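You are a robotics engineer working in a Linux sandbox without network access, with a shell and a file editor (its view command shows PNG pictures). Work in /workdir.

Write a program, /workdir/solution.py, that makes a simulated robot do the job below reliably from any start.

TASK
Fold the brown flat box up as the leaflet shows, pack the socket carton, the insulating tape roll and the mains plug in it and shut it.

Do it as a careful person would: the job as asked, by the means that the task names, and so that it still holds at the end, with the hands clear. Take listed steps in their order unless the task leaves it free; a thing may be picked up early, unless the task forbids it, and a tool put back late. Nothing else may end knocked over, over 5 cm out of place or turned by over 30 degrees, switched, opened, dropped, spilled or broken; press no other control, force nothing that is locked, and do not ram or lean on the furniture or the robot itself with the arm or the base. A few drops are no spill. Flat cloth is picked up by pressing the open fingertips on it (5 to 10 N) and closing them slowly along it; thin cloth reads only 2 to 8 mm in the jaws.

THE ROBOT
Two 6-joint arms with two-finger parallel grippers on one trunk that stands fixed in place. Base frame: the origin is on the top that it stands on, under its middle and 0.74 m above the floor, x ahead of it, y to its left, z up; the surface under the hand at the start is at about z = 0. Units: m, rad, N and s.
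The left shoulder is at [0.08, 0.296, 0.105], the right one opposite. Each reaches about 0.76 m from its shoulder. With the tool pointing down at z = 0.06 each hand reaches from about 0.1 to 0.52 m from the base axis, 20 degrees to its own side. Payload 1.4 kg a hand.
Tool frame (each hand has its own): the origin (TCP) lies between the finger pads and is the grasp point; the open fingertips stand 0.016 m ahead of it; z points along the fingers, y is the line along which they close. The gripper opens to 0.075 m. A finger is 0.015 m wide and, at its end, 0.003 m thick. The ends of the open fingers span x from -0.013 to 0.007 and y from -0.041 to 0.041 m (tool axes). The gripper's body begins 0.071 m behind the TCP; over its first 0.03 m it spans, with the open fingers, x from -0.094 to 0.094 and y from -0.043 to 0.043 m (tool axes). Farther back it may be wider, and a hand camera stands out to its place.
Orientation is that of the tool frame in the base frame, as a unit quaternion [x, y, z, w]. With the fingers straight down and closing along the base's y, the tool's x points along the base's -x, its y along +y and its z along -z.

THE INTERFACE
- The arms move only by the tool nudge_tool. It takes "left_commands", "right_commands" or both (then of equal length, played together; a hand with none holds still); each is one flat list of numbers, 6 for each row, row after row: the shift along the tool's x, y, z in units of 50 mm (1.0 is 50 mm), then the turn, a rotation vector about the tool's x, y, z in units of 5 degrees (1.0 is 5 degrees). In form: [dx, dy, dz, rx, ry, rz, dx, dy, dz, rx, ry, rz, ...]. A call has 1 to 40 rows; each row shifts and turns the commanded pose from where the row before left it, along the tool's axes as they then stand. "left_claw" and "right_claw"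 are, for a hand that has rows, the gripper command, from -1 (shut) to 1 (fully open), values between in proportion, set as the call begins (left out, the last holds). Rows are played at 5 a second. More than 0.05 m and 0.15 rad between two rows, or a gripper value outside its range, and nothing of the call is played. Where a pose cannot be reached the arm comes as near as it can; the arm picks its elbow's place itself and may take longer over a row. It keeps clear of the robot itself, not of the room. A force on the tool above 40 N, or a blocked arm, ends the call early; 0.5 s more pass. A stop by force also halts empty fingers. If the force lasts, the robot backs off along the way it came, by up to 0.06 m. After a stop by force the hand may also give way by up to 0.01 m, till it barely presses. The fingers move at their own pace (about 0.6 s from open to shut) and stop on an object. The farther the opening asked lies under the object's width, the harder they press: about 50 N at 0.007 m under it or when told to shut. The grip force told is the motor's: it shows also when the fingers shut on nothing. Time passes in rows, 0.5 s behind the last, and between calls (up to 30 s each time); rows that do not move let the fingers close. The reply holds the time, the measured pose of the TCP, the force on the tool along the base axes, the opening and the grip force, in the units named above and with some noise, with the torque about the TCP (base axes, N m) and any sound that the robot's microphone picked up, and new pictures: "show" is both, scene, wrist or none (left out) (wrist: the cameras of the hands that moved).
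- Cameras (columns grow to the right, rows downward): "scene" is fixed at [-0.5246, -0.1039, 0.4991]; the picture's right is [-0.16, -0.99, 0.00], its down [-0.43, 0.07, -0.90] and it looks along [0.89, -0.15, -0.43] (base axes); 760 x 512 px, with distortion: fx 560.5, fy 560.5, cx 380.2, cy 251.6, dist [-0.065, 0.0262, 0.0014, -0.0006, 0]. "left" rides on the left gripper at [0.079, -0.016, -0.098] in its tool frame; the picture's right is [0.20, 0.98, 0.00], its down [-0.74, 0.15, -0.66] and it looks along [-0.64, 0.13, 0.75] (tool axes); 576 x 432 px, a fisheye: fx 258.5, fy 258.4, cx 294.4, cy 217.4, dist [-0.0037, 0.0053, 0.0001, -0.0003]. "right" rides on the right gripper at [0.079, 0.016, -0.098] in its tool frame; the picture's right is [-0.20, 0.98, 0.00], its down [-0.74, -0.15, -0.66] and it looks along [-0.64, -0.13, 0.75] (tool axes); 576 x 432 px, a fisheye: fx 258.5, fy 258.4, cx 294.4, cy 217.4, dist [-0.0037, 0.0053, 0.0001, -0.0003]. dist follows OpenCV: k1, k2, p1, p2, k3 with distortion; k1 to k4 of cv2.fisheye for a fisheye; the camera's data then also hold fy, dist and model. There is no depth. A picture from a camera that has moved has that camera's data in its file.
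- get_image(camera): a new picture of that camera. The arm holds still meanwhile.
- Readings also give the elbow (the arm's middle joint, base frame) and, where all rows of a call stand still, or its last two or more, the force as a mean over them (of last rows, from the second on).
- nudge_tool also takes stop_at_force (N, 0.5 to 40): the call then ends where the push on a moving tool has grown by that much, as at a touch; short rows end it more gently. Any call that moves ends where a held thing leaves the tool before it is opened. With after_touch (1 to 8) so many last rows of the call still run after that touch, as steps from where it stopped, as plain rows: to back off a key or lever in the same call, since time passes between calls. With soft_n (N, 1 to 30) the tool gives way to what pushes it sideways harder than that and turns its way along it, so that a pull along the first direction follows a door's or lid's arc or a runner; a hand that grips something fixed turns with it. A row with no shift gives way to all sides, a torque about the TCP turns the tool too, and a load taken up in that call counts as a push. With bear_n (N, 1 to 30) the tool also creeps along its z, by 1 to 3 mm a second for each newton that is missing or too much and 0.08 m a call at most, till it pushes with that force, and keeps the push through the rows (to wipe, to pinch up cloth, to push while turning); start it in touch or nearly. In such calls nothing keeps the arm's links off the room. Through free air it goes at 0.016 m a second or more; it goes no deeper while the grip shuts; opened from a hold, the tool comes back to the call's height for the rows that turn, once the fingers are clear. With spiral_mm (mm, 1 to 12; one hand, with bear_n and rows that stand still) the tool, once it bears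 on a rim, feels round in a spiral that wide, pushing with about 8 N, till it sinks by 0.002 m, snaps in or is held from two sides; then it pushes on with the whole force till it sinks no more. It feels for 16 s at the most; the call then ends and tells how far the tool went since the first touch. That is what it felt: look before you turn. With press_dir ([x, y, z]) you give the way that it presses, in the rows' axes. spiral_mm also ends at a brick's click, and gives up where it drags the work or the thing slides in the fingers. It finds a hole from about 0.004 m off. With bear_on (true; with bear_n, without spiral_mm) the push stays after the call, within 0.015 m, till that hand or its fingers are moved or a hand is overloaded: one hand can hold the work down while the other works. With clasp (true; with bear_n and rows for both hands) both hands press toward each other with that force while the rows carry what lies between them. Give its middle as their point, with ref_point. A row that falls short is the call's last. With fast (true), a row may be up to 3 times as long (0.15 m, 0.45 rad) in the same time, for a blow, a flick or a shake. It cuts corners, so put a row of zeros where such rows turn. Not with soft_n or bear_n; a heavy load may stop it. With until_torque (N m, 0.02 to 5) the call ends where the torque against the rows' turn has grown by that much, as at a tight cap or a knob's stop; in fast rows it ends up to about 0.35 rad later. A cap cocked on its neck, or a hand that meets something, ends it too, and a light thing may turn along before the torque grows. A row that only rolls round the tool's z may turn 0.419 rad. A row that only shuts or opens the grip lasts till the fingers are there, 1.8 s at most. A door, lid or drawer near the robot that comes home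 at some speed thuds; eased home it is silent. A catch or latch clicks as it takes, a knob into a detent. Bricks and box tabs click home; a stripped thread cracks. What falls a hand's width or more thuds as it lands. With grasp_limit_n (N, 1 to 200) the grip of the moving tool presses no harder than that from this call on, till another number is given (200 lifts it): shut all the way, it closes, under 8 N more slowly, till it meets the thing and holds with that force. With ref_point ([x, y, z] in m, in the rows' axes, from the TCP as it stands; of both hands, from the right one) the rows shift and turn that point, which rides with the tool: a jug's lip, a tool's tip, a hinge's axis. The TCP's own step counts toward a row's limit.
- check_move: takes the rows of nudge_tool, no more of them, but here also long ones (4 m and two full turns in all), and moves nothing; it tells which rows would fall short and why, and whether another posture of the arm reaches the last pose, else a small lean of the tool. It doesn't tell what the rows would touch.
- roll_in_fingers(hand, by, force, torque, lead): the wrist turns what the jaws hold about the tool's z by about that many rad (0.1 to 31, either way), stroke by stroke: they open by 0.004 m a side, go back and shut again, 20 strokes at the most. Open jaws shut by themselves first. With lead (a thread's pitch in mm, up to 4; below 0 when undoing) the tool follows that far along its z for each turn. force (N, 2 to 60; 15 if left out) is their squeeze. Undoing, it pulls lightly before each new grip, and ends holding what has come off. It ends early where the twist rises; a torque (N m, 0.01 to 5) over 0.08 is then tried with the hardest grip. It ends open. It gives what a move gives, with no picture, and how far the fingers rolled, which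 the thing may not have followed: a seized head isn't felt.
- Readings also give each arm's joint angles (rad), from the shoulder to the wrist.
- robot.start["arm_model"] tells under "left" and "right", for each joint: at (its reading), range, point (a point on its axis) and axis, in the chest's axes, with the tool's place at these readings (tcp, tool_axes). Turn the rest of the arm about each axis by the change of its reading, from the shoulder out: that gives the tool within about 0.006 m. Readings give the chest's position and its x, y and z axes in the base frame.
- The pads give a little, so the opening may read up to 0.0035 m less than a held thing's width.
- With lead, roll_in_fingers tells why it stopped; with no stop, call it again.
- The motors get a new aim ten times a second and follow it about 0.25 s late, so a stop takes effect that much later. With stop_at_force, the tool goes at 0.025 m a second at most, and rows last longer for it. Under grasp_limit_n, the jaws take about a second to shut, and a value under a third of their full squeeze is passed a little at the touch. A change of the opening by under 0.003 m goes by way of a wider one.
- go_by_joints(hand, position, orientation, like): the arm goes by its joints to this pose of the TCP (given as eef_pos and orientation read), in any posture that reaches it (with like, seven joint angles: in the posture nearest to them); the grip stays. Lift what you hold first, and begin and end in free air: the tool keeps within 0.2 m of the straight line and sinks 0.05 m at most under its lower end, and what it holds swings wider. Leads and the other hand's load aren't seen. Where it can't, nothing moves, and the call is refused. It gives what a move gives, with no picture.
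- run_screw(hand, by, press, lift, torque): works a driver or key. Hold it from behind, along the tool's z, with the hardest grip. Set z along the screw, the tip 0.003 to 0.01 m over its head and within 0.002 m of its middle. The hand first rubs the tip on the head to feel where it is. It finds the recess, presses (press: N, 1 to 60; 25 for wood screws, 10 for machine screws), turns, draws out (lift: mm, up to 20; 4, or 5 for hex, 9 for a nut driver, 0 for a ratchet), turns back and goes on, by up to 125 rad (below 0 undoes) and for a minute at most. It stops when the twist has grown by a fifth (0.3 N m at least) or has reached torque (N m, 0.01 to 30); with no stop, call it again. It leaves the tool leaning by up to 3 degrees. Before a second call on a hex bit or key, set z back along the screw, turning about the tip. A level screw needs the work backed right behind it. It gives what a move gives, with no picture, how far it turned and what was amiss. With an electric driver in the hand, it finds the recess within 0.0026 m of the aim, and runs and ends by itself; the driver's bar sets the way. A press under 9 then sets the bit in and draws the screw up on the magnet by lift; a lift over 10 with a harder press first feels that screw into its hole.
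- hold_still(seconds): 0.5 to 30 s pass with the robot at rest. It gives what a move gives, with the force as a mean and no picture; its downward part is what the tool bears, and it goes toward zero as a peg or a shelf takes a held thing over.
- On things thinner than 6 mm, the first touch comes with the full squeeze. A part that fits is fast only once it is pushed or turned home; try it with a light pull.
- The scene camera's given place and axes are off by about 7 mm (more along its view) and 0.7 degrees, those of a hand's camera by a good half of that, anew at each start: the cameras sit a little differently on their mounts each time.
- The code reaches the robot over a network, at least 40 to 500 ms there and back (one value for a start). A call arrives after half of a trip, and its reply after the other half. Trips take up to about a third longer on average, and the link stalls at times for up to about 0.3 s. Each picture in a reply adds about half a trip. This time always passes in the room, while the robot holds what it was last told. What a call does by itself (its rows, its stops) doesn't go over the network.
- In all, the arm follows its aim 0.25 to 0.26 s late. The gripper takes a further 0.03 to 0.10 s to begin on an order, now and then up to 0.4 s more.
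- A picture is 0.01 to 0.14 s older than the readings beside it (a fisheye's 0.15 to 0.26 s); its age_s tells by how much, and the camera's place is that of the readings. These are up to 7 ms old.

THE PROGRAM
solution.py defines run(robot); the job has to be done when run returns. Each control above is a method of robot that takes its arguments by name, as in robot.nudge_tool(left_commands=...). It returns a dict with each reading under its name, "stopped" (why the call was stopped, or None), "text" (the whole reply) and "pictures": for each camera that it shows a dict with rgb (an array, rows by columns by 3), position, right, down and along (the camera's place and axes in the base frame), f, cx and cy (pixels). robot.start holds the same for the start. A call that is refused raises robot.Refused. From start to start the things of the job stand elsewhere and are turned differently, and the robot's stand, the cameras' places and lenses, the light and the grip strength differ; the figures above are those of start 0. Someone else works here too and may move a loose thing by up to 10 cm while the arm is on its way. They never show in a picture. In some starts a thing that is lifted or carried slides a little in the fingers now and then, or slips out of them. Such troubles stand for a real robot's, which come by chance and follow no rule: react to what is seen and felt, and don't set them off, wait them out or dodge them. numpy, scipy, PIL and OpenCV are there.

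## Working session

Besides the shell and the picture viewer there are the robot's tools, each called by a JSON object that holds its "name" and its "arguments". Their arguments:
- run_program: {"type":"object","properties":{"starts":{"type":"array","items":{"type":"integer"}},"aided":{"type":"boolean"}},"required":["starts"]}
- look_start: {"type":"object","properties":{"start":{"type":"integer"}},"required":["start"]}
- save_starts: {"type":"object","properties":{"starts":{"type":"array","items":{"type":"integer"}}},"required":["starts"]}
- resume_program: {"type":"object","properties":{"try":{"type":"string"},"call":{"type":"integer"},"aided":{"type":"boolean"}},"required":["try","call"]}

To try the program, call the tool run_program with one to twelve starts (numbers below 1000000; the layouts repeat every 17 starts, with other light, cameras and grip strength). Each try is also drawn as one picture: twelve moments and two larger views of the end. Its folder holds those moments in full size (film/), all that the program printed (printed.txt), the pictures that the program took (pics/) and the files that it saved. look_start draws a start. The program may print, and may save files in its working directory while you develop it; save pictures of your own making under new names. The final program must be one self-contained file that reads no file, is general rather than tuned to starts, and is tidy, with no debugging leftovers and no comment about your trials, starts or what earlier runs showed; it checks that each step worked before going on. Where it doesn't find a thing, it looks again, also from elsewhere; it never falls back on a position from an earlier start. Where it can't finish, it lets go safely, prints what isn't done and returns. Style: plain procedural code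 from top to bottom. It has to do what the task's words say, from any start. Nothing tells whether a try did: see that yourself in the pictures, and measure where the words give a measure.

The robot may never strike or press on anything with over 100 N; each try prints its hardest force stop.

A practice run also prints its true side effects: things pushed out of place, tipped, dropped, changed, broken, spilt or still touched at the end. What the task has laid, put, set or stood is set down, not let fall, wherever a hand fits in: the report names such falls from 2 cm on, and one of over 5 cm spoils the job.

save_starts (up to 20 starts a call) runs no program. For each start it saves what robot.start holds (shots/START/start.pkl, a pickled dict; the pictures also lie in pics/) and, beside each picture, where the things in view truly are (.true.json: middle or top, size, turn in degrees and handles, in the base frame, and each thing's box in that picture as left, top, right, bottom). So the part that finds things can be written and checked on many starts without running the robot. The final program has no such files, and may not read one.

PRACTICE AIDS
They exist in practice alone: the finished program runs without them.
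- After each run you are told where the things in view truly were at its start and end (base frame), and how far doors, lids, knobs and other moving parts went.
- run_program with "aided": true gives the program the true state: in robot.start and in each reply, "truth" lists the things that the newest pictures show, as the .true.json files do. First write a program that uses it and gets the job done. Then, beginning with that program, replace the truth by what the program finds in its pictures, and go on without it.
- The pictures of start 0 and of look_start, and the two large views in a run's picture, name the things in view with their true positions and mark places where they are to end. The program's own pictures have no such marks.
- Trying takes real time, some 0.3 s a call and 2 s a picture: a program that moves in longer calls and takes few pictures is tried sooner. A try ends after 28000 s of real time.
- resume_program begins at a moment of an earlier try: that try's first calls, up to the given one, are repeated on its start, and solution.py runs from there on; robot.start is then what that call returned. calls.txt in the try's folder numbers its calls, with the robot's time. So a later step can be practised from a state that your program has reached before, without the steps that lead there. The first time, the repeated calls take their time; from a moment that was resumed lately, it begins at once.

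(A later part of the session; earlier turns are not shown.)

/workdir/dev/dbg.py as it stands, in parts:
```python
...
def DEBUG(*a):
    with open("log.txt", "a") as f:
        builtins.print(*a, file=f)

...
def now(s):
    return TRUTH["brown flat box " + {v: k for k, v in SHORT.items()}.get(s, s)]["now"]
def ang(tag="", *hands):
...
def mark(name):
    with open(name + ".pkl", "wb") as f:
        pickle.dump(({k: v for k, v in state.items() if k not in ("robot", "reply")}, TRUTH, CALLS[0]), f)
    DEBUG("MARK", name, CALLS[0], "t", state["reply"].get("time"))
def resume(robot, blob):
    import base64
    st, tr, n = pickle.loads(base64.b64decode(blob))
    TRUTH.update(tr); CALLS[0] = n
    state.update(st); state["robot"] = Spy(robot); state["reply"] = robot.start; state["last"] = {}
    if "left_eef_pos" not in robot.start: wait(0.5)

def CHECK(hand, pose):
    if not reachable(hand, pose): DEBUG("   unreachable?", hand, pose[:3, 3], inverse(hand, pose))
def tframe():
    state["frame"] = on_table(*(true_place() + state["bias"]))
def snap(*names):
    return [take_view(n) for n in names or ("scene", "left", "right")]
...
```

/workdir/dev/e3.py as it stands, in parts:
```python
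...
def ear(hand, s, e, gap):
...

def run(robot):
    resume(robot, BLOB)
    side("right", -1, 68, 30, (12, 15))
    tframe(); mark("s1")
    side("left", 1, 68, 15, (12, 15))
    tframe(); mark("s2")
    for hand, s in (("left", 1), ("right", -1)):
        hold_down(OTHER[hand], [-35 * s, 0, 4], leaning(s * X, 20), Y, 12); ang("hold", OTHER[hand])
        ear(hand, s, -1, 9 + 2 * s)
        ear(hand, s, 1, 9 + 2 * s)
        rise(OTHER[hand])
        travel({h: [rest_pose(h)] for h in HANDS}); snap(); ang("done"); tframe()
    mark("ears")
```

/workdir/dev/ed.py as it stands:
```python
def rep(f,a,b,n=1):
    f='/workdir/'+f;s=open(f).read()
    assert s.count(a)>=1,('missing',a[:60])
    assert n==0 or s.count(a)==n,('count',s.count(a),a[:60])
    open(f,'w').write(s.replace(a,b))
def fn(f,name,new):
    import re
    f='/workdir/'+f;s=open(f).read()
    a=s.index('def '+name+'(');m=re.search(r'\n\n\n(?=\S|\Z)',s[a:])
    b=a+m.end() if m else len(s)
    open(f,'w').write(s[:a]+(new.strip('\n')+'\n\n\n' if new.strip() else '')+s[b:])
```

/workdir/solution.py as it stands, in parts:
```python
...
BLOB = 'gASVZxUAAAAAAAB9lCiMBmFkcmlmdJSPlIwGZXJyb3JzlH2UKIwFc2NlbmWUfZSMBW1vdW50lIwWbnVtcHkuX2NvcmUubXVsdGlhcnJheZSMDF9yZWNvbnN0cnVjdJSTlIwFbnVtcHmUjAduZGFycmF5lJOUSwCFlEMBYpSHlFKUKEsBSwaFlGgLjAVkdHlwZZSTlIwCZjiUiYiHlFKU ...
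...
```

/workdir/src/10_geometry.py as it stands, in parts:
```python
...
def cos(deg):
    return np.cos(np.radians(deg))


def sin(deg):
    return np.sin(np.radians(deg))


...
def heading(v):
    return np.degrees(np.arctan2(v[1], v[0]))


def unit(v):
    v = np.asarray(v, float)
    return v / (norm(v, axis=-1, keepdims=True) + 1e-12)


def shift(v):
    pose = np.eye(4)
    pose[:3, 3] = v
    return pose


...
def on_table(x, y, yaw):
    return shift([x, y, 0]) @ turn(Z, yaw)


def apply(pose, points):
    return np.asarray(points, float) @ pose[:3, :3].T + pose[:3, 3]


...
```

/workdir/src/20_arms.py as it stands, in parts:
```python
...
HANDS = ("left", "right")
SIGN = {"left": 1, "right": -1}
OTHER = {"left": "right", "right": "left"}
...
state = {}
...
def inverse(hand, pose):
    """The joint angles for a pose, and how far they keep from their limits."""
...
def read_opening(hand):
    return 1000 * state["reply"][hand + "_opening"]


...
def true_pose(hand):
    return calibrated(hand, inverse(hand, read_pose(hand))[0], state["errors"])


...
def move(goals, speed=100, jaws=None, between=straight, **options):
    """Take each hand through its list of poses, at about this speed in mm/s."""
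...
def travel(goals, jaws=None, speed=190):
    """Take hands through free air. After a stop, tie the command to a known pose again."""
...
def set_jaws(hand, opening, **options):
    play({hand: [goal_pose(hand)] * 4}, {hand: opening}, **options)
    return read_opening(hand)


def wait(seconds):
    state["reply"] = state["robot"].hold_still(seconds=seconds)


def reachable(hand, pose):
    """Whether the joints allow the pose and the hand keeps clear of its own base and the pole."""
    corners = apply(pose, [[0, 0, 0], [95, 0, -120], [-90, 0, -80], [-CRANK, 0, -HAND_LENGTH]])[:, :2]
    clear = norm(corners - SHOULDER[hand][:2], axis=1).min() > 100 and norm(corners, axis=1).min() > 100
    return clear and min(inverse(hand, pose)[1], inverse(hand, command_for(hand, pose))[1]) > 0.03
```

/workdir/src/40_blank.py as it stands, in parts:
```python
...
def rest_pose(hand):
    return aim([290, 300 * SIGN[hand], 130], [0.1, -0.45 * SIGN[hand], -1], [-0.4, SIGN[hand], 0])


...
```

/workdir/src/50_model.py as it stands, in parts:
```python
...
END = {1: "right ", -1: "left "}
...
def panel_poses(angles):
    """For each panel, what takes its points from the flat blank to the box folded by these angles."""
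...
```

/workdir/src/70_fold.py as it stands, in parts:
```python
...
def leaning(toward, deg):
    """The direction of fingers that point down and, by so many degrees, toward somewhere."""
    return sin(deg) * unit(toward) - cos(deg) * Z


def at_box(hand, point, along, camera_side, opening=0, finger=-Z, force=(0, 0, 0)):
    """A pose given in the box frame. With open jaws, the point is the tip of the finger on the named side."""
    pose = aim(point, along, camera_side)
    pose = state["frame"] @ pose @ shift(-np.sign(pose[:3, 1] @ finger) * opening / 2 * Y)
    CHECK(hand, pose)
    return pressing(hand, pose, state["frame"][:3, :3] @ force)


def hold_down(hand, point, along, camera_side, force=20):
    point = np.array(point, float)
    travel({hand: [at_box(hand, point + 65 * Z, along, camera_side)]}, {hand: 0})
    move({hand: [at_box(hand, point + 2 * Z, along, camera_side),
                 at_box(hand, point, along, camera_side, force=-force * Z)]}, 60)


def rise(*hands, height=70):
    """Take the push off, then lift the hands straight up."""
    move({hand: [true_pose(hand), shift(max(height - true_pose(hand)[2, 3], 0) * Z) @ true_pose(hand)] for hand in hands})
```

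```bash
cd /workdir; cat >> dev/dbg.py <<'E'
from scipy.spatial import ConvexHull
def pieces(hand, o):
    out = []
    for s in (1, -1):
        L = [(0, -6, 2.9), (-25, -25, 6), (-52, -50, 16), (-75, -60, 24)]
        for a, b in zip(L, L[1:]):
            out.append([(x, s * (o / 2 + y), z) for z, x0, t in (a, b) for x in (x0, 7) for y in (0, t)])
    out.append([(x, y, z) for x in (-95, 7) for y in (-43, 43) for z in (-72, -105)])
    out.append([(-44 + 30 * cos(a), 30 * sin(a), z) for a in range(0, 360, 45) for z in (-105, -215)])
    out.append([(84 + x, -16 * SIGN[hand] + y, -120 + z) for x in (-14, 14) for y in (-14, 14) for z in (-14, 14)])
    return [np.array(p, float) for p in out]
def cloud(ps):
    return np.concatenate([(p[:, None] * t + p[None] * (1 - t)).reshape(-1, 3) for p in ps for t in (0.25, 0.5)])
def CHECK(hand, pose, opening=0):
    msg = []
    if not reachable(hand, pose): msg += ["unreachable", inverse(hand, pose)[0]]
    P = apply(pose, cloud(pieces(hand, opening)))
    if P[:, 2].min() < -1: msg += ["table", round(P[:, 2].min())]
    o = OTHER[hand]
    Q = apply(inv(true_pose(o)), P)
    d = min((Q @ e[:, :3].T + e[:, 3]).max(1).min() for e in (ConvexHull(p).equations for p in pieces(o, read_opening(o))))
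    if d < 6: msg += ["other hand", round(d)]
    if msg: DEBUG("   ?", hand, (inv(state["frame"]) @ pose)[:3, 3].round(), *msg)

E
cd dev; python3 - <<'E'
from ed import *
rep('src/70_fold.py','CHECK(hand, pose)','CHECK(hand, pose, opening)')
s=open('e3.py').read()
a=s.index('def ear')
s=s[:a]+'''def ear(hand, s, e, top):
    name = END[s] + ("front ear" if e < 0 else "back ear")
    def tip(lift, a, rise=0, push=0):
        P = panel_poses({name: a, END[s] + "side": 90})[name]
        along = unit([-s * np.interp(a, [20, 90, 150], [0.9, 0.3, 0]), -e * 0.22 * sin(a), -1])
        return at_box(hand, apply(P, [s * 100, e * (58.3 + 42), lift]) + rise * Z, along, s * X, force=P[:3, 2] * push)
    a0 = now(name)
    travel({hand: [tip(-20, a0, 50)]}, {hand: 0})
    move({hand: [tip(-20, a0)] + [tip(-6, a, 0, 2) for a in (25, 50)]}, 70); ang("50", hand)
    move({hand: [tip(-5, a, 0, 3) for a in (75, 100)]}, 70); ang("100", hand)
    move({hand: [tip(-7, a, 0, 3) for a in (120, 145, top)]}, 70); ang("top", hand)
    move({hand: [tip(-8, a) for a in (145, 120, 95, 75)] + [tip(-8, 75, 50)]}); ang("rel", hand)

def slide(hand, s, place):
    grip = lambda z: at_box(hand, [s * 94, 25, z], leaning(-s * X, 3), Y)
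    travel({hand: [grip(65)]}, {hand: 40})
    move({hand: [grip(20)]})
    set_jaws(hand, 0); ang("grip", hand)
    old = np.r_[state["frame"][:2, 3], heading(state["frame"][:3, 0])]
    path = []
    for t in np.linspace(0, 1, 7)[1:]:
        state["frame"] = on_table(*(old + t * (place - old)))
        path.append(grip(21))
    move({hand: path}, 60); ang("slid", hand)
    set_jaws(hand, 40)
    rise(hand)
    travel({h: [rest_pose(h)] for h in HANDS}); snap(); ang("done"); tframe()

def front():
    hand, holder = "right", "left"
    hold_down(holder, [-15, 0, 4], leaning(-Y, 35), -X, 20); ang("hold", holder)
    def tip(r, lift, a, b, lean, force=(0, 0, 0), opening=34, finger=-Y):
        P = panel_poses({"front wall": a, "wall top": b, "inner wall": b})["inner wall"]
        return at_box(hand, apply(P, [0, -113.5 - r, lift]), leaning(Y, lean), -X, opening, finger, force)
    travel({hand: [tip(52, 40, 0, 0, 68)]}, {hand: 34})
    move({hand: [tip(52, 6, 0, 0, 68), tip(49, 2.7, 0, 0, 68, -2.5 * Z), tip(42.5, 2.7, 0, 0, 68, (0, 2, -2)), tip(42.5, 2.7, 0, 0, 68, (0, 9, -2))]}, 40); ang("push", hand)
    move({hand: [tip(42.5, 2, 6, 6, 68, (0, 8, 1)), tip(42.5, 2, 18, 18, 68, (0, 6, 1))]}, 60); ang("lift", hand)
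    move({hand: [tip(42.5, 2, 8, 8, 68), tip(55, 2, 4, 4, 68), tip(52, 5, 0, 0, 68)]}, 60); ang("off", hand); snap()
    move({hand: [tip(30, 4, 0, 0, 68)] + [tip(30, -1, a, b, l) for a, b, l in ((20, 8, 68), (45, 17, 60))]}, 70); ang("45", hand)
    move({hand: [tip(30, -1, a, b, l, (0, 2, -1)) for a, b, l in ((70, 27, 50), (90, 35, 40), (92, 48, 40))]}, 70); ang("90", hand)
    move({hand: [tip(30, -3, a, b, l) for a, b, l in ((90, 35, 40), (70, 27, 40), (35, 15, 40))]}, 70); ang("rel", hand); snap()
    mark("front1")
    move({hand: [tip(30, -5, a, b, l, f, 42, Y) for a, b, l, f in ((30, 15, 30, (0, 0, 0)), (65, 28, 30, (0, 2, 0)), (85, 38, 30, (0, 2, -1)), (90, 45, 25, (0, 1, -4)))]}, 70, {hand: 42}); ang("roll 90", hand)
    for opening, z in ((34, 38), (27, 29), (20, 22), (0, 18)):
        move({hand: [at_box(hand, [0, -63, z], -Z, -X, max(opening, 10), -Y, -2 * Z)] * 4}, 40, {hand: opening}); ang("roll", hand)
    set_jaws(hand, 40); ang("open", hand)
    rise(hand, holder)
    travel({h: [rest_pose(h)] for h in HANDS}); snap(); ang("done"); tframe()

'''
open('steps.py','w').write(s)
open('e3.py','w').write('''
def run(robot):
    resume(robot, BLOB)
    slide("left", 1, np.array([300, 0, 90.]))
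    for hand, s in (("left", 1), ("right", -1)):
        hold_down(OTHER[hand], [-45 * s, 10, 4], leaning(s * X, 25), Y, 12); ang("hold", OTHER[hand])
        ear(hand, s, -1, 168)
        ear(hand, s, 1, 168)
        rise(OTHER[hand])
        travel({h: [rest_pose(h)] for h in HANDS}); snap(); ang("done"); tframe()
    mark("ears")
    slide("left", 1, np.array([275, -40, 0.]))
    mark("turned")
    front()
    mark("front")
''')
E
cd ..; sed -i 's#dev/dbg.py >#dev/dbg.py dev/steps.py >#' mk;  ./mk dev/e3.py runs/020_start2/s2.pkl
```

```text
(no output)
```

{"name": "resume_program", "arguments": {"try": "020_start2", "call": 81, "aided": true}}

```text
start 2: the program ran to its end; ended at 291 s after 82 calls; force stops 0; side effects: none; picture: runs/021_start2/film.png
truly, at the start (base frame, m): brown flat box middle [0.275, -0.038, 0.002], turned 93.0 degrees; socket carton middle [0.197, -0.431, 0.013], turned -90.0 degrees; brown flat box inside top [0.273, -0.038, 0.003], turned 93.0 degrees; insulating tape roll middle [0.09, 0.14, 0.009], turned -172.0 degrees; mains plug middle [0.232, 0.222, 0.01], turned 81.0 degrees; brown flat box left front ear middle [0.367, -0.147, 0.002], turned to -0.0 degrees (shut 90.0, open 0.0); brown flat box left side middle [0.28, -0.152, 0.002], turned to 0.0 degrees (shut 90.0, open 0.0); brown flat box right front ear middle [0.356, 0.081, 0.002], turned to -0.0 degrees (shut 90.0, open 0.0); brown flat box left back ear middle [0.197, -0.155, 0.002], turned to 0.0 degrees (shut 90.0, open 0.0); brown flat box right side middle [0.269, 0.076, 0.002], turned to 0.0 degrees (shut 90.0, open 0.0); brown flat box wall top middle [0.385, -0.032, 0.002], turned to -0.0 degrees (shut 90.0, open 0.0);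 brown flat box inner wall middle [0.41, -0.031, 0.002], turned to -0.0 degrees (shut 90.0, open 0.0); brown flat box front wall middle [0.359, -0.033, 0.002], turned to -0.0 degrees (shut 90.0, open 0.0); brown flat box right back ear middle [0.186, 0.072, 0.002], turned to 0.0 degrees (shut 90.0, open 0.0); brown flat box left lid wing middle [0.114, -0.149, 0.002], turned to 0.0 degrees (shut 90.0, open 0.0); brown flat box back wall middle [0.191, -0.042, 0.002], turned to -0.0 degrees (shut 90.0, open 0.0)
truly, at the end (base frame, m): brown flat box middle [0.28, -0.041, 0.002], turned 1.0 degrees; socket carton middle [0.197, -0.431, 0.013], turned -90.0 degrees; brown flat box inside top [0.28, -0.039, 0.003], turned 1.0 degrees; insulating tape roll middle [0.098, 0.199, 0.009], turned -125.0 degrees; mains plug middle [0.268, 0.254, 0.01], turned 90.0 degrees; brown flat box lid flap middle [0.278, 0.197, 0.002], turned to -0.0 degrees (shut 90.0, open 0.0); brown flat box inner wall middle [0.281, -0.176, 0.01], turned to 2.8 degrees (shut 90.0, open 0.0); brown flat box wall top middle [0.281, -0.151, 0.003], turned to 11.9 degrees (shut 90.0, open 0.0); brown flat box front wall middle [0.281, -0.125, 0.002], turned to 1.1 degrees (shut 90.0, open 0.0); brown flat box lid middle [0.278, 0.122, 0.002], turned to -0.1 degrees (shut 90.0, open 0.0); brown flat box right front ear middle [0.348, -0.106, 0.028], turned to 74.7 degrees (shut 90.0, open 0.0); brown flat box left front ear middle [0.211, -0.104, 0.03], turned to 81.5 degrees (shut 90.0, open 0.0); brown flat box right lid wing middle [0.382, 0.126, 0.002], turned to 0.1 degrees (shut 90.0, open 0.0); brown flat box left lid wing middle [0.175, 0.124, 0.002], turned to 0.2 degrees (shut 90.0, open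 0.0); brown flat box back wall middle [0.279, 0.043, 0.002], turned to 0.1 degrees (shut 90.0, open 0.0); brown flat box right side middle [0.374, -0.04, 0.024], turned to 82.1 degrees (shut 90.0, open 0.0)
truly, parts that move: brown flat box left front ear turns from 90 (shut) to 0 (open) degrees: -0 at the start, -4.3 to 152.2 on the way, 81.5 at the end; brown flat box left side turns from 90 (shut) to 0 (open) degrees: 0 at the start, 0 to 136.5 on the way, 77.1 at the end; brown flat box right front ear turns from 90 (shut) to 0 (open) degrees: -0 at the start, -5.5 to 138.1 on the way, 74.7 at the end; brown flat box left back ear turns from 90 (shut) to 0 (open) degrees: 0 at the start, -4.3 to 172 on the way, 87.5 at the end; brown flat box right side turns from 90 (shut) to 0 (open) degrees: 0 at the start, 0 to 137.1 on the way, 82.1 at the end; brown flat box wall top turns from 90 (shut) to 0 (open) degrees: -0 at the start, -0 to 11.9 on the way, 11.9 at the end; brown flat box inner wall turns from 90 (shut) to 0 (open) degrees: -0 at the start, -1.5 to 2.8 on the way, 2.8 at the end; brown flat box front wall turns from 90 (shut) to 0 (open) degrees: -0 at the start, -0 to 1.1 on the way, 1.1 at the end
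```

```bash
cd /workdir; ./lg
```

```text
== 021_start2
84 grip l[94 25 21.0] F[-1 -1 2] o2.0 | Ls=81 Rs=86 ([0.275, -0.037, 0.002], 93.0, 0)
85 slid l[90 25 21.1] F[-5 -4 1] o2.0 |  ([0.299, -0.005, 0.002], 90.0, 0)
91 done | Rs=82 ([0.299, -0.004, 0.002], 90.0, 0)
93 hold r[-51 12 0.4] F[-0 0 12] o0.1 |  
95 50 l[59 -87 11.4] F[5 5 -1] o0.0 | Rs=90 Rf=53 
96 100 l[48 -53 9.0] F[1 -2 -0] o0.0 | Rf=102 
   ? left [ 60. -29.  10.] other hand 6
   ! 97 [('left hand out of reach, approached as far as the arm can', 'row 3 (row 3: the arm would meet the other arm; short by 0.004 m and 0.035 rad)')]
97 top l[62 -33 5.5] F[-8 -9 1] o0.0 | Rs=81 Rf=138 
   ? left [ 60. -29.  10.] other hand 5
   ! 98 [('left hand out of reach, approached as far as the arm can', 'row 1 (row 1: the arm would meet the other arm; short by 0.007 m and 0.035 rad)')]
98 rel l[62 -32 5.4] F[-1 -2 1] o0.0 |  
101 50 l[68 87 10.0] F[6 1 -2] o0.0 | Rs=92 Rf=75 Rb=49 
102 100 l[57 50 11.7] F[8 5 -2] o0.0 | Rs=89 Rb=117 
103 top l[81 15 10.2] F[4 6 -2] o0.0 | Rs=75 Rb=172 
104 rel l[55 79 57.1] F[1 2 -5] o0.0 | Rb=88 
109 done |  
111 hold l[50 10 1.3] F[-0 -3 14] o0.0 |  
113 50 r[-61 -85 14.0] F[-3 9 -1] o0.1 | Ls=89 Lf=55 
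114 100 r[-48 -51 11.1] F[-6 6 -2] o0.1 | Lf=102 
   ? right [-60. -29.  10.] other hand 6
   ! 115 [('right hand out of reach, approached as far as the arm can', 'row 4 (row 4: the arm would meet the other arm; short by 0.004 m and 0.017 rad)')]
115 top r[-70 -28 8.1] F[6 -8 0] o0.1 | Ls=76 Lf=152 
   ? right [-60. -29.  10.] other hand 5
   ! 116 [('right hand out of reach, approached as far as the arm can', 'row 1 (row 1: the arm would meet the other arm; short by 0.01 m and 0.035 rad)')]
116 rel r[-71 -27 7.7] F[-1 -1 -1] o0.1 |  
119 50 r[-66 88 9.8] F[-6 3 -2] o0.1 | Ls=92 Lf=82 Lb=51 
120 100 r[-56 48 12.1] F[-5 3 -1] o0.1 | Ls=89 Lb=117 
121 top r[-82 14 10.3] F[-5 5 -0] o0.1 | Ls=78 Lb=172 
122 rel r[-54 78 56.9] F[-5 2 -4] o0.1 | Lb=88 
127 done |  
MARK ears 127 t 233.7
130 grip l[93 26 20.1] F[0 -1 1] o2.0 | Rs=86 ([0.299, -0.003, 0.002], 90.0, 0)
131 slid l[92 25 22.0] F[-8 9 -0] o2.0 |  ([0.278, -0.041, 0.003], 0.0, 1)
137 done | Rs=82 ([0.278, -0.041, 0.002], 0.0, 0)
MARK turned 137 t 249.4
139 hold l[-17 4 -0.4] F[-0 5 25] o0.4 | Rs=84 ([0.279, -0.041, 0.001], 0.0, 0)
141 push r[-1 -149 18.3] F[0 -8 2] o34.3 | Rb=86 ([0.28, -0.041, 0.002], 0.0, 0)
142 lift r[-1 -122 74.2] F[5 -6 -2] o33.8 |  
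143 off r[1 -159 22.6] F[0 -1 1] o33.8 |  
147 45 r[-2 -98 79.3] F[2 -2 -3] o33.8 | wt=12 iw=3 
148 90 r[-1 -9 62.7] F[-5 -2 -0] o33.8 |  
149 rel r[1 -105 70.3] F[-0 -0 2] o33.8 |  
MARK front1 152 t 273.4
153 roll 90 r[-3 -50 40.8] F[-6 -4 -1] o41.9 | Rb=84 
154 roll r[0 -47 35.6] F[-2 -1 -0] o34.0 |  
155 roll r[-1 -50 28.2] F[0 0 2] o26.8 |  
156 roll r[-2 -53 20.6] F[0 1 1] o20.0 |  ([0.28, -0.041, 0.002], 1.0, 0)
157 roll r[-2 -59 14.9] F[0 2 1] o0.1 |  
158 open r[-2 -60 14.1] F[2 1 0] o40.1 |  
163 done | Rs=82 
MARK front 163 t 290.4
```

```bash
cd /workdir/dev; python3 - <<'E'
from ed import *
rep('dev/steps.py','''move({hand: [tip(42.5, 2, 6, 6, 68, (0, 8, 1)), tip(42.5, 2, 18, 18, 68, (0, 6, 1))]}, 60); ang("lift", hand)
    move({hand: [tip(42.5, 2, 8, 8, 68), tip(55, 2, 4, 4, 68)''','''move({hand: [tip(42.5, 2, 0, 5, 68, (0, 9, 1)), tip(42.5, 2, 0, 13, 68, (0, 8, 1))]}, 60); ang("lift", hand)
    move({hand: [tip(42.5, 2, 0, 22, 68, (0, 6, 1))]}, 60); ang("lift", hand)
    move({hand: [tip(42.5, 2, 0, 12, 68), tip(55, 2, 0, 6, 68)''')
open('e3.py','w').write('''
def run(robot):
    resume(robot, BLOB)
    front()
    mark("front")
''')
E
cd ..; ./mk dev/e3.py runs/021_start2/turned.pkl
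```

```text
(no output)
```

{"name": "resume_program", "arguments": {"try": "021_start2", "call": 137, "aided": true}}

```text
start 2: the program ran to its end; ended at 291 s after 27 calls; force stops 0; side effects: none; picture: runs/022_start2/film.png
truly, at the start (base frame, m): brown flat box middle [0.275, -0.038, 0.002], turned 93.0 degrees; socket carton middle [0.197, -0.431, 0.013], turned -90.0 degrees; brown flat box inside top [0.273, -0.038, 0.003], turned 93.0 degrees; insulating tape roll middle [0.09, 0.14, 0.009], turned -172.0 degrees; mains plug middle [0.232, 0.222, 0.01], turned 81.0 degrees; brown flat box left front ear middle [0.367, -0.147, 0.002], turned to -0.0 degrees (shut 90.0, open 0.0); brown flat box left side middle [0.28, -0.152, 0.002], turned to 0.0 degrees (shut 90.0, open 0.0); brown flat box right front ear middle [0.356, 0.081, 0.002], turned to -0.0 degrees (shut 90.0, open 0.0); brown flat box left back ear middle [0.197, -0.155, 0.002], turned to 0.0 degrees (shut 90.0, open 0.0); brown flat box right side middle [0.269, 0.076, 0.002], turned to 0.0 degrees (shut 90.0, open 0.0); brown flat box wall top middle [0.385, -0.032, 0.002], turned to -0.0 degrees (shut 90.0, open 0.0); brown flat box inner wall middle [0.41, -0.031, 0.002], turned to -0.0 degrees (shut 90.0, open 0.0); brown flat box front wall middle [0.359, -0.033, 0.002], turned to -0.0 degrees (shut 90.0, open 0.0); brown flat box right back ear middle [0.186, 0.072, 0.002], turned to 0.0 degrees (shut 90.0, open 0.0); brown flat box left lid wing middle [0.114, -0.149, 0.002], turned to 0.0 degrees (shut 90.0, open 0.0); brown flat box back wall middle [0.191, -0.042, 0.002], turned to -0.0 degrees (shut 90.0, open 0.0)
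truly, at the end (base frame, m): brown flat box middle [0.28, -0.031, 0.002], turned 1.0 degrees; socket carton middle [0.197, -0.431, 0.013], turned -90.0 degrees; brown flat box inside top [0.28, -0.029, 0.003], turned 1.0 degrees; insulating tape roll middle [0.098, 0.199, 0.009], turned -125.0 degrees; mains plug middle [0.268, 0.254, 0.01], turned 90.0 degrees; brown flat box lid flap middle [0.278, 0.207, 0.002], turned to -0.0 degrees (shut 90.0, open 0.0); brown flat box inner wall middle [0.282, -0.14, 0.041], turned to 9.2 degrees (shut 90.0, open 0.0); brown flat box wall top middle [0.282, -0.137, 0.016], turned to 61.8 degrees (shut 90.0, open 0.0); brown flat box lid middle [0.278, 0.132, 0.002], turned to 0.0 degrees (shut 90.0, open 0.0); brown flat box front wall middle [0.281, -0.115, 0.007], turned to 13.9 degrees (shut 90.0, open 0.0); brown flat box right lid wing middle [0.382, 0.136, 0.002], turned to 0.1 degrees (shut 90.0, open 0.0); brown flat box right front ear middle [0.349, -0.096, 0.028], turned to 74.7 degrees (shut 90.0, open 0.0); brown flat box left lid wing middle [0.175, 0.134, 0.002], turned to 0.2 degrees (shut 90.0, open 0.0); brown flat box left front ear middle [0.214, -0.094, 0.028], turned to 81.5 degrees (shut 90.0, open 0.0); brown flat box back wall middle [0.279, 0.053, 0.002], turned to -0.0 degrees (shut 90.0, open 0.0); brown flat box right back ear middle [0.35, 0.033, 0.027], turned to 78.7 degrees (shut 90.0, open 0.0)
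truly, parts that move: brown flat box left front ear turns from 90 (shut) to 0 (open) degrees: -0 at the start, -1 to 152.2 on the way, 81.5 at the end; brown flat box left side turns from 90 (shut) to 0 (open) degrees: 0 at the start, 0 to 92 on the way, 81.6 at the end; brown flat box right front ear turns from 90 (shut) to 0 (open) degrees: -0 at the start, -0.9 to 138.1 on the way, 74.7 at the end; brown flat box left back ear turns from 90 (shut) to 0 (open) degrees: 0 at the start, -1 to 172 on the way, 87.5 at the end; brown flat box right side turns from 90 (shut) to 0 (open) degrees: 0 at the start, 0 to 92 on the way, 81.9 at the end; brown flat box wall top turns from 90 (shut) to 0 (open) degrees: -0 at the start, -0 to 118.1 on the way, 61.8 at the end; brown flat box inner wall turns from 90 (shut) to 0 (open) degrees: -0 at the start, -0 to 23.5 on the way, 9.2 at the end; brown flat box front wall turns from 90 (shut) to 0 (open) degrees: -0 at the start, -0.2 to 34.3 on the way, 13.9 at the end
```

```bash
cd /workdir; ./lg
```

```text
== 022_start2
139 hold l[-17 4 -0.6] F[-1 3 23] o0.1 | Ls=77 Rs=85 Lf=82 Rf=75 Lb=88 Rb=85 ([0.279, -0.04, 0.002], 0.0, 0)
141 push r[-1 -149 18.5] F[1 -10 -2] o34.1 | Rb=83 
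142 lift r[-1 -146 35.0] F[0 -8 -1] o34.1 | fw=5 wt=5 iw=5 
143 lift r[-1 -142 47.5] F[3 -16 -1] o34.1 | fw=7 wt=11 iw=10 ([0.279, -0.04, 0.001], 0.0, 0)
144 off r[-1 -158 21.5] F[4 -4 -0] o34.1 | fw=-0 wt=1 iw=1 ([0.279, -0.04, 0.002], 0.0, 0)
148 45 r[-1 -102 76.9] F[1 -4 -1] o34.0 | fw=15 wt=46 iw=24 ([0.28, -0.04, 0.001], 0.0, 0)
149 90 r[-2 -9 64.0] F[0 -1 1] o33.9 | Rs=80 Rb=79 fw=19 wt=32 iw=7 ([0.28, -0.04, 0.002], 0.0, 0)
150 rel r[1 -105 69.2] F[2 2 1] o33.9 |  
MARK front1 153 t 273.3
154 roll 90 r[-2 -58 49.7] F[-2 -7 7] o42.1 | Ls=80 Rs=84 Lf=87 Rf=82 fw=34 wt=97 iw=17 ([0.28, -0.041, 0.001], 0.0, 0)
155 roll r[-3 -62 39.2] F[-1 -4 3] o34.7 | Lf=84 Rf=80 fw=30 wt=99 
156 roll r[-2 -68 35.5] F[1 -3 6] o27.9 | Ls=83 Rs=87 fw=24 wt=104 
157 roll r[-2 -73 26.8] F[1 -2 4] o20.1 | Lf=89 Rf=89 fw=15 wt=118 ([0.28, -0.041, 0.002], 0.0, 0)
158 roll r[-2 -98 36.4] F[2 -7 15] o2.3 | Ls=82 Rs=82 Lf=82 Rf=75 fw=-0 wt=96 iw=5 
159 open r[-3 -78 20.3] F[1 -2 3] o40.5 | wt=103 iw=12 
164 done | fw=14 wt=62 iw=9 ([0.28, -0.031, 0.002], 1.0, 0)
MARK front 164 t 290.3
```

```bash
cd /workdir/dev; python3 - <<'E'
s=open('steps.py').read()
a=s.index('def front')
s=s[:a]+'''def ftip(r, lift, angles, lean, force=(0, 0, 0), push=0, opening=34, finger=-Y):
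    P = panel_poses(dict(zip(("front wall", "wall top", "inner wall"), angles)))["inner wall"]
    return at_box("right", apply(P, [0, -113.5 - r, lift]), leaning(Y, lean), -X, opening, finger, force + push * P[:3, 2])

def front():
    hand, holder = "right", "left"
    hold_down(holder, [-22, 0, 4], leaning(-Y, 25), -X, 22); ang("hold", holder)
    tip, O = ftip, (0, 0, 0)
    travel({hand: [tip(52, 40, O, 68)]}, {hand: 34})
    move({hand: [tip(52, 6, O, 68), tip(49, 2.7, O, 68, -2.5 * Z), tip(42.5, 2.7, O, 68, (0, 2, -2)), tip(42.5, 2.7, O, 68, (0, 12, -2))]}, 40); ang("push", hand)
    move({hand: [tip(42.5, 2, (2, 4, 4), 68, (0, 12, 0.5)), tip(42.5, 2, (10, 9, 9), 68, (0, 12, 0))]}, 60); ang("lift", hand)
    move({hand: [tip(42.5, 2, (30, 9, 8), 68, (0, 8, 0))]}, 60); ang("lift", hand)
    move({hand: [tip(42.5, 2, (15, 3, 3), 68), tip(55, 2, (8, 0, 0), 68), tip(52, 5, O, 68)]}, 60); ang("off", hand); snap()
    move({hand: [tip(28, 4, O, 68)] + [tip(28, -1, (a, 5, 4), l, push=3) for a, l in ((15, 68), (40, 65))]}, 70); ang("40", hand)
    move({hand: [tip(30, -1, (a, 5, 4), l, push=3.5) for a, l in ((65, 55), (90, 50))]}, 70); ang("90", hand)
    move({hand: [tip(33, -1, (90, b, 9), 45, push=8) for b in (25, 50)]}, 50); ang("wt50", hand)
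    move({hand: [tip(33, -1, (90, b, 9), 45, push=8) for b in (70, 90)]}, 50); ang("wt90", hand)
    move({hand: [tip(33, -2, (90, 90, 25), 40, push=9)]}, 50); ang("iw25", hand)
    wait(10)
    move({hand: [tip(33, -3, a, 45) for a in ((90, 90, 5), (85, 65, 5), (60, 50, 5), (30, 40, 5))]}, 70); ang("rel", hand); snap()
    mark("front1")

def front2():
    hand, holder, tip = "right", "left", ftip
    move({hand: [tip(32, -4, a, l, (0, 0, 0), f, 48, Y) for a, l, f in (((30, 40, 5), 25, 0), ((60, 50, 8), 25, 2), ((85, 65, 12), 25, 4), ((90, 85, 15), 20, 7))]}, 70, {hand: 48}); ang("roll 90", hand)
    for opening, z, f in ((42, 38, 8), (35, 27, 7), (26, 21, 4), (18, 18, 2), (0, 16, 2)):
        move({hand: [at_box(hand, [0, -63, z], -Z, -X, max(opening, 10), -Y, -f * Z)] * 4}, 40, {hand: opening}); ang("roll", hand)
    set_jaws(hand, 40); ang("open", hand)
    rise(hand, holder)
    travel({h: [rest_pose(h)] for h in HANDS}); snap(); ang("done"); tframe()

'''
open('steps.py','w').write(s)
open('e3.py','w').write('''
def run(robot):
    resume(robot, BLOB)
    front(); front2()
    mark("front")
''')
E
cd ..; ./mk dev/e3.py runs/021_start2/turned.pkl
```

```text
(no output)
```

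{"name": "resume_program", "arguments": {"try": "021_start2", "call": 137, "aided": true}}

```text
start 2: the program ran to its end; ended at 307 s after 34 calls; force stops 0; side effects: none; picture: runs/023_start2/film.png
truly, at the start (base frame, m): brown flat box middle [0.275, -0.038, 0.002], turned 93.0 degrees; socket carton middle [0.197, -0.431, 0.013], turned -90.0 degrees; brown flat box inside top [0.273, -0.038, 0.003], turned 93.0 degrees; insulating tape roll middle [0.09, 0.14, 0.009], turned -172.0 degrees; mains plug middle [0.232, 0.222, 0.01], turned 81.0 degrees; brown flat box left front ear middle [0.367, -0.147, 0.002], turned to -0.0 degrees (shut 90.0, open 0.0); brown flat box left side middle [0.28, -0.152, 0.002], turned to 0.0 degrees (shut 90.0, open 0.0); brown flat box right front ear middle [0.356, 0.081, 0.002], turned to -0.0 degrees (shut 90.0, open 0.0); brown flat box left back ear middle [0.197, -0.155, 0.002], turned to 0.0 degrees (shut 90.0, open 0.0); brown flat box right side middle [0.269, 0.076, 0.002], turned to 0.0 degrees (shut 90.0, open 0.0); brown flat box wall top middle [0.385, -0.032, 0.002], turned to -0.0 degrees (shut 90.0, open 0.0); brown flat box inner wall middle [0.41, -0.031, 0.002], turned to -0.0 degrees (shut 90.0, open 0.0); brown flat box front wall middle [0.359, -0.033, 0.002], turned to -0.0 degrees (shut 90.0, open 0.0); brown flat box right back ear middle [0.186, 0.072, 0.002], turned to 0.0 degrees (shut 90.0, open 0.0); brown flat box left lid wing middle [0.114, -0.149, 0.002], turned to 0.0 degrees (shut 90.0, open 0.0); brown flat box back wall middle [0.191, -0.042, 0.002], turned to -0.0 degrees (shut 90.0, open 0.0)
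truly, at the end (base frame, m): brown flat box middle [0.285, -0.09, 0.002], turned 8.0 degrees; socket carton middle [0.197, -0.431, 0.013], turned -90.0 degrees; brown flat box inside top [0.285, -0.088, 0.003], turned 8.0 degrees; insulating tape roll middle [0.098, 0.199, 0.009], turned -125.0 degrees; mains plug middle [0.268, 0.254, 0.01], turned 90.0 degrees; brown flat box wall top middle [0.297, -0.176, 0.041], turned to 54.3 degrees (shut 90.0, open 0.0); brown flat box inner wall middle [0.295, -0.159, 0.059], turned to 31.1 degrees (shut 90.0, open 0.0); brown flat box front wall middle [0.295, -0.164, 0.02], turned to 53.8 degrees (shut 90.0, open 0.0); brown flat box left front ear middle [0.228, -0.161, 0.028], turned to 81.8 degrees (shut 90.0, open 0.0); brown flat box right front ear middle [0.36, -0.142, 0.028], turned to 81.5 degrees (shut 90.0, open 0.0); brown flat box lid flap middle [0.252, 0.146, 0.002], turned to 0.0 degrees (shut 90.0, open 0.0); brown flat box left side middle [0.191, -0.103, 0.024], turned to 81.7 degrees (shut 90.0, open 0.0); brown flat box right lid wing middle [0.364, 0.089, 0.002], turned to 0.1 degrees (shut 90.0, open 0.0); brown flat box right side middle [0.379, -0.077, 0.024], turned to 81.7 degrees (shut 90.0, open 0.0); brown flat box lid middle [0.262, 0.072, 0.002], turned to 0.0 degrees (shut 90.0, open 0.0); brown flat box left back ear middle [0.208, -0.041, 0.027], turned to 87.2 degrees (shut 90.0, open 0.0)
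truly, parts that move: brown flat box left front ear turns from 90 (shut) to 0 (open) degrees: -0 at the start, -0 to 124 on the way, 81.8 at the end; brown flat box left side turns from 90 (shut) to 0 (open) degrees: 0 at the start, 0 to 90.2 on the way, 81.7 at the end; brown flat box right front ear turns from 90 (shut) to 0 (open) degrees: -0 at the start, -0 to 124.1 on the way, 81.5 at the end; brown flat box left back ear turns from 90 (shut) to 0 (open) degrees: 0 at the start, 0 to 87.6 on the way, 87.2 at the end; brown flat box right side turns from 90 (shut) to 0 (open) degrees: 0 at the start, 0 to 90.2 on the way, 81.7 at the end; brown flat box wall top turns from 90 (shut) to 0 (open) degrees: -0 at the start, -0 to 97.5 on the way, 54.3 at the end; brown flat box inner wall turns from 90 (shut) to 0 (open) degrees: -0 at the start, -0 to 63.3 on the way, 31.1 at the end; brown flat box front wall turns from 90 (shut) to 0 (open) degrees: -0 at the start, -0 to 95.9 on the way, 53.8 at the end
```

```bash
cd /workdir; ./lg
```

```text
== 023_start2
139 hold l[-24 6 -0.6] F[-1 2 24] o0.1 | Ls=77 Rs=82 Lf=82 Rf=75 Lb=88 Rb=88 ([0.278, -0.041, 0.001], 0.0, 0)
141 push r[-1 -149 18.6] F[2 -17 -0] o34.2 |  
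142 lift r[-1 -142 46.7] F[3 -14 -1] o34.2 | fw=7 wt=11 iw=11 
143 lift r[-1 -126 76.9] F[1 -6 -1] o34.0 | fw=26 wt=14 iw=13 
144 off r[0 -158 22.1] F[-0 1 1] o34.0 | fw=8 wt=2 iw=1 
148 40 r[-0 -112 69.4] F[-5 0 -2] o34.3 | fw=39 wt=7 iw=4 
149 90 r[-1 -46 94.9] F[1 -3 -2] o34.0 | Rs=76 Lf=89 Rf=89 fw=89 
   ? right [  0. -17.  82.] other hand 4
150 wt50 r[-1 -16 78.9] F[-4 -4 6] o34.0 | Ls=75 Lf=119 Rf=119 fw=96 wt=38 iw=13 
   ? right [  0. -11.  70.] other hand -4
   ? right [ 0. -9. 56.] other hand 2
151 wt90 r[-1 -12 67.4] F[-2 -5 17] o33.4 | Ls=77 wt=52 iw=18 ([0.278, -0.041, 0.001], 1.0, 0)
   ? right [  0. -10.  47.] other hand 3
152 iw25 r[-1 -12 64.6] F[-3 -8 19] o32.8 | Rs=78 Rf=121 
   ? right [ 0. -9. 60.] other hand -1
   ? right [  0. -19.  80.] other hand 5
154 rel r[1 -104 73.6] F[-0 1 1] o34.0 | Ls=82 Rs=82 Lf=82 Rf=81 fw=54 wt=35 iw=9 
MARK front1 157 t 289.0
158 roll 90 r[-1 -51 37.0] F[-2 -4 7] o47.7 | Ls=85 Rs=85 Lf=98 Rf=98 fw=91 wt=63 iw=31 
   ? right [  0. -42.  38.] other hand 2
159 roll r[-1 -47 31.7] F[-0 -1 4] o41.8 | Ls=88 Rs=88 Lf=94 Rf=94 wt=81 iw=36 
   ? right [  0. -46.  27.] other hand 4
160 roll r[-1 -47 24.9] F[-0 0 5] o35.3 | Lf=93 wt=93 
   ? right [  0. -50.  21.] other hand 6
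   ! 161 [('stopped', 'stopped in row 4 (right hand): the held thing left the tool; the commanded pose is now the measured one')]
161 roll r[-2 -51 24.0] F[2 2 -0] o29.4 | Ls=90 Rs=90 Lf=90 Rf=90 wt=97 iw=39 ([0.278, -0.042, 0.002], 0.0, 0)
   ? right [  0. -54.  18.] other hand 2
   ! 162 [('right hand out of reach, approached as far as the arm can', 'row 2 (row 2: the arm would meet the other arm; short by 0.005 m and 0.017 rad)')]
162 roll r[-1 -52 23.5] F[-1 -1 3] o18.5 | iw=58 ([0.279, -0.037, 0.001], 0.0, 0)
   ! 163 [('right hand out of reach, approached as far as the arm can', 'row 1 (row 1: the arm would meet the other arm; short by 0.006 m and 0.017 rad)')]
163 roll r[-1 -52 24.0] F[-2 -3 3] o16.6 | fw=89 iw=63 ([0.279, -0.036, 0.002], 0.0, 0)
164 open r[-1 -52 24.0] F[-1 -1 3] o40.0 | fw=86 wt=86 iw=45 ([0.279, -0.043, 0.002], 1.0, 0)
   ! 165 [('left hand out of reach, approached as far as the arm can', 'row 1 (row 1: the arm would meet the other arm; short by 0.017 m and 0.052 rad)')]
171 done | Ls=82 Rs=82 Lf=82 Rf=82 fw=54 wt=54 iw=31 ([0.285, -0.09, 0.002], 8.0, 0)
MARK front 171 t 307.2
```

```bash
cd /workdir/dev; python3 - <<'E'
s=open('steps.py').read()
s=s.replace('hold_down(holder, [-22, 0, 4], leaning(-Y, 25), -X, 22)','hold_down(holder, [-23, 22, 4], leaning(-Y, 35), -X, 22)')
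a=s.index('    move({hand: [tip(30, -1, (a, 5, 4), l, push=3.5)')
s=s[:a]+'''    move({hand: [tip(30, -1, (a, 5, 4), l, push=3.5) for a, l in ((65, 55), (85, 50))]}, 70); ang("90", hand)
    move({hand: [tip(30, -3, (a, 2, 2), 45) for a in (75, 55, 30)]}, 70); ang("rel", hand); snap()
    mark("front1")

def front2():
    hand, holder, tip = "right", "left", ftip
    move({hand: [tip(32, -4, a, l, (0, 0, 0), f, 48, Y) for a, l, f in (((30, 2, 2), 55, 0), ((55, 5, 4), 50, 2), ((84, 8, 6), 40, 4))]}, 70, {hand: 48}); ang("up", hand)
    move({hand: [tip(32, -3, a, l, (0, 0, 0), f, 48, Y) for a, l, f in (((84, 25, 10), 35, 7), ((84, 50, 12), 30, 7))]}, 50); ang("50", hand)
    move({hand: [tip(32, -2, a, l, (0, 0, 0), f, 48, Y) for a, l, f in (((86, 65, 25), 25, 8), ((88, 70, 35), 20, 8))]}, 50); ang("105", hand)
    move({holder: [true_pose(holder), true_pose(holder) @ shift(-70 * Z)]}); travel({holder: [rest_pose(holder)]}); snap("left")
    mark("front2")
    for opening, z, f in ((42, 32, 8), (35, 25, 7), (26, 19, 4), (0, 14, 3), (0, 14, 3)):
        move({hand: [at_box(hand, [0, -63, z], -Z, -X, max(opening, 10), -Y, -f * Z)] * 4}, 40, {hand: opening}); ang("roll", hand)
    snap("left")
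    set_jaws(hand, 40); ang("open", hand)
    rise(hand)
    travel({h: [rest_pose(h)] for h in HANDS}); snap(); ang("done"); tframe()

'''
open('steps.py','w').write(s)
E
cd ..; ./mk dev/e3.py runs/021_start2/turned.pkl
```

```text
(no output)
```

{"name": "resume_program", "arguments": {"try": "021_start2", "call": 137, "aided": true}}

```text
start 2: the program ran to its end; ended at 297 s after 34 calls; force stops 0; side effects: none; picture: runs/024_start2/film.png
truly, at the start (base frame, m): brown flat box middle [0.275, -0.038, 0.002], turned 93.0 degrees; socket carton middle [0.197, -0.431, 0.013], turned -90.0 degrees; brown flat box inside top [0.273, -0.038, 0.003], turned 93.0 degrees; insulating tape roll middle [0.09, 0.14, 0.009], turned -172.0 degrees; mains plug middle [0.232, 0.222, 0.01], turned 81.0 degrees; brown flat box left front ear middle [0.367, -0.147, 0.002], turned to -0.0 degrees (shut 90.0, open 0.0); brown flat box left side middle [0.28, -0.152, 0.002], turned to 0.0 degrees (shut 90.0, open 0.0); brown flat box right front ear middle [0.356, 0.081, 0.002], turned to -0.0 degrees (shut 90.0, open 0.0); brown flat box left back ear middle [0.197, -0.155, 0.002], turned to 0.0 degrees (shut 90.0, open 0.0); brown flat box right side middle [0.269, 0.076, 0.002], turned to 0.0 degrees (shut 90.0, open 0.0); brown flat box wall top middle [0.385, -0.032, 0.002], turned to -0.0 degrees (shut 90.0, open 0.0); brown flat box inner wall middle [0.41, -0.031, 0.002], turned to -0.0 degrees (shut 90.0, open 0.0); brown flat box front wall middle [0.359, -0.033, 0.002], turned to -0.0 degrees (shut 90.0, open 0.0); brown flat box right back ear middle [0.186, 0.072, 0.002], turned to 0.0 degrees (shut 90.0, open 0.0); brown flat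 box left lid wing middle [0.114, -0.149, 0.002], turned to 0.0 degrees (shut 90.0, open 0.0); brown flat box back wall middle [0.191, -0.042, 0.002], turned to -0.0 degrees (shut 90.0, open 0.0)
truly, at the end (base frame, m): brown flat box middle [0.283, 0.019, 0.002], turned 1.0 degrees; socket carton middle [0.197, -0.431, 0.013], turned -90.0 degrees; brown flat box inside top [0.283, 0.021, 0.003], turned 1.0 degrees; insulating tape roll middle [0.098, 0.199, 0.009], turned -125.0 degrees; mains plug middle [0.269, 0.297, 0.01], turned 91.0 degrees; brown flat box lid flap middle [0.28, 0.257, 0.002], turned to -0.0 degrees (shut 90.0, open 0.0); brown flat box lid middle [0.281, 0.182, 0.002], turned to 0.0 degrees (shut 90.0, open 0.0); brown flat box right lid wing middle [0.385, 0.186, 0.002], turned to 0.1 degrees (shut 90.0, open 0.0); brown flat box left lid wing middle [0.178, 0.183, 0.002], turned to 0.2 degrees (shut 90.0, open 0.0); brown flat box inner wall middle [0.285, -0.102, 0.042], turned to 6.4 degrees (shut 90.0, open 0.0); brown flat box back wall middle [0.282, 0.103, 0.002], turned to -0.0 degrees (shut 90.0, open 0.0); brown flat box wall top middle [0.285, -0.087, 0.021], turned to 26.6 degrees (shut 90.0, open 0.0); brown flat box right back ear middle [0.355, 0.079, 0.03], turned to 88.0 degrees (shut 90.0, open 0.0); brown flat box left back ear middle [0.211, 0.077, 0.029], turned to 87.2 degrees (shut 90.0, open 0.0); brown flat box front wall middle [0.284, -0.064, 0.01], turned to 22.1 degrees (shut 90.0, open 0.0); brown flat box right front ear middle [0.355, -0.046, 0.03], turned to 74.3 degrees (shut 90.0, open 0.0)
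truly, parts that move: brown flat box left front ear turns from 90 (shut) to 0 (open) degrees: -0 at the start, -0 to 81.6 on the way, 81.1 at the end; brown flat box left side turns from 90 (shut) to 0 (open) degrees: 0 at the start, 0 to 77.2 on the way, 77.1 at the end; brown flat box right front ear turns from 90 (shut) to 0 (open) degrees: -0 at the start, -0 to 80.7 on the way, 74.3 at the end; brown flat box left back ear turns from 90 (shut) to 0 (open) degrees: 0 at the start, 0 to 87.6 on the way, 87.2 at the end; brown flat box right side turns from 90 (shut) to 0 (open) degrees: 0 at the start, 0 to 82.1 on the way, 75.1 at the end; brown flat box wall top turns from 90 (shut) to 0 (open) degrees: -0 at the start, -0.6 to 50.5 on the way, 26.6 at the end; brown flat box inner wall turns from 90 (shut) to 0 (open) degrees: -0 at the start, -0.6 to 21.2 on the way, 6.4 at the end; brown flat box front wall turns from 90 (shut) to 0 (open) degrees: -0 at the start, -0 to 60.4 on the way, 22.1 at the end
```

```bash
cd /workdir; ./lg
```

```text
== 024_start2
139 hold l[-26 28 -1.5] F[-1 4 24] o0.1 | Ls=77 Rs=82 Lf=82 Rf=75 Lb=88 Rb=88 ([0.278, -0.041, 0.001], 0.0, 0)
141 push r[-1 -149 18.5] F[-1 -12 2] o34.2 |  
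142 lift r[-1 -143 45.1] F[0 -11 -0] o34.2 | fw=6 wt=11 iw=11 
143 lift r[-1 -119 82.2] F[0 -2 -1] o33.9 | fw=1 wt=-1 iw=-1 
144 off r[0 -159 22.1] F[0 1 1] o33.9 |  
148 40 r[2 -114 73.9] F[6 -10 -0] o33.9 | fw=13 wt=39 iw=21 ([0.279, -0.04, 0.001], 1.0, 0)
149 90 r[0 -51 100.1] F[2 -3 -1] o33.9 | Rs=77 Rf=81 fw=60 iw=17 
150 rel r[2 -124 57.1] F[-1 -3 5] o34.4 | Rf=75 fw=8 wt=30 iw=14 
MARK front1 153 t 272.9
154 up r[-2 -82 70.9] F[-4 -4 -3] o48.1 | fw=45 wt=24 iw=9 
155 50 r[-4 -70 51.4] F[-5 -6 3] o48.4 | Rs=75 fw=51 
156 105 r[-7 -73 16.4] F[-4 -2 -3] o48.3 | fw=38 
MARK front2 159 t 284.2
160 roll r[-3 -49 19.8] F[-6 -4 -2] o42.1 | fw=32 wt=22 bw=2 ([0.282, 0.013, 0.004], 2.0, 2)
161 roll r[-2 -49 16.8] F[1 1 1] o35.2 | wt=26 iw=10 bw=-0 ([0.282, 0.013, 0.002], 1.0, 0)
162 roll r[-2 -49 16.0] F[1 1 2] o26.8 | fw=29 wt=33 iw=15 
163 roll r[-1 -45 25.2] F[2 2 9] o6.0 | fw=41 wt=50 iw=3 ([0.283, 0.01, 0.002], 1.0, 0)
164 roll r[-1 -45 25.2] F[1 2 8] o6.0 |  
166 open r[-2 -54 17.1] F[-1 -0 3] o39.6 | fw=24 wt=28 iw=6 ([0.283, 0.018, 0.002], 1.0, 0)
171 done |  ([0.283, 0.019, 0.002], 1.0, 0)
MARK front 171 t 297.2
```

```bash
cd /workdir/dev; python3 - <<'E'
from ed import *
rep('dev/steps.py','''tip(42.5, 2, (10, 9, 9), 68, (0, 12, 0))]}, 60); ang("lift", hand)
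    move({hand: [tip(42.5, 2, (30, 9, 8), 68, (0, 8, 0))]}, 60); ang("lift", hand)
    move({hand: [tip(42.5, 2, (15, 3, 3), 68), tip(55, 2, (8, 0, 0), 68)''','''tip(42.5, 2, (6, 11, 11), 70, (0, 15, -1))]}, 60); ang("lift", hand)
    move({hand: [tip(42.5, 2, (8, 35, 15), 72, (0, 11, -3))]}, 60); ang("lift", hand)
    move({hand: [tip(42.5, 2, (3, 20, 5), 68), tip(55, 2, (0, 12, 0), 68)''')
E
cd ..; ./mk dev/e3.py runs/021_start2/turned.pkl
```

```text
(no output)
```

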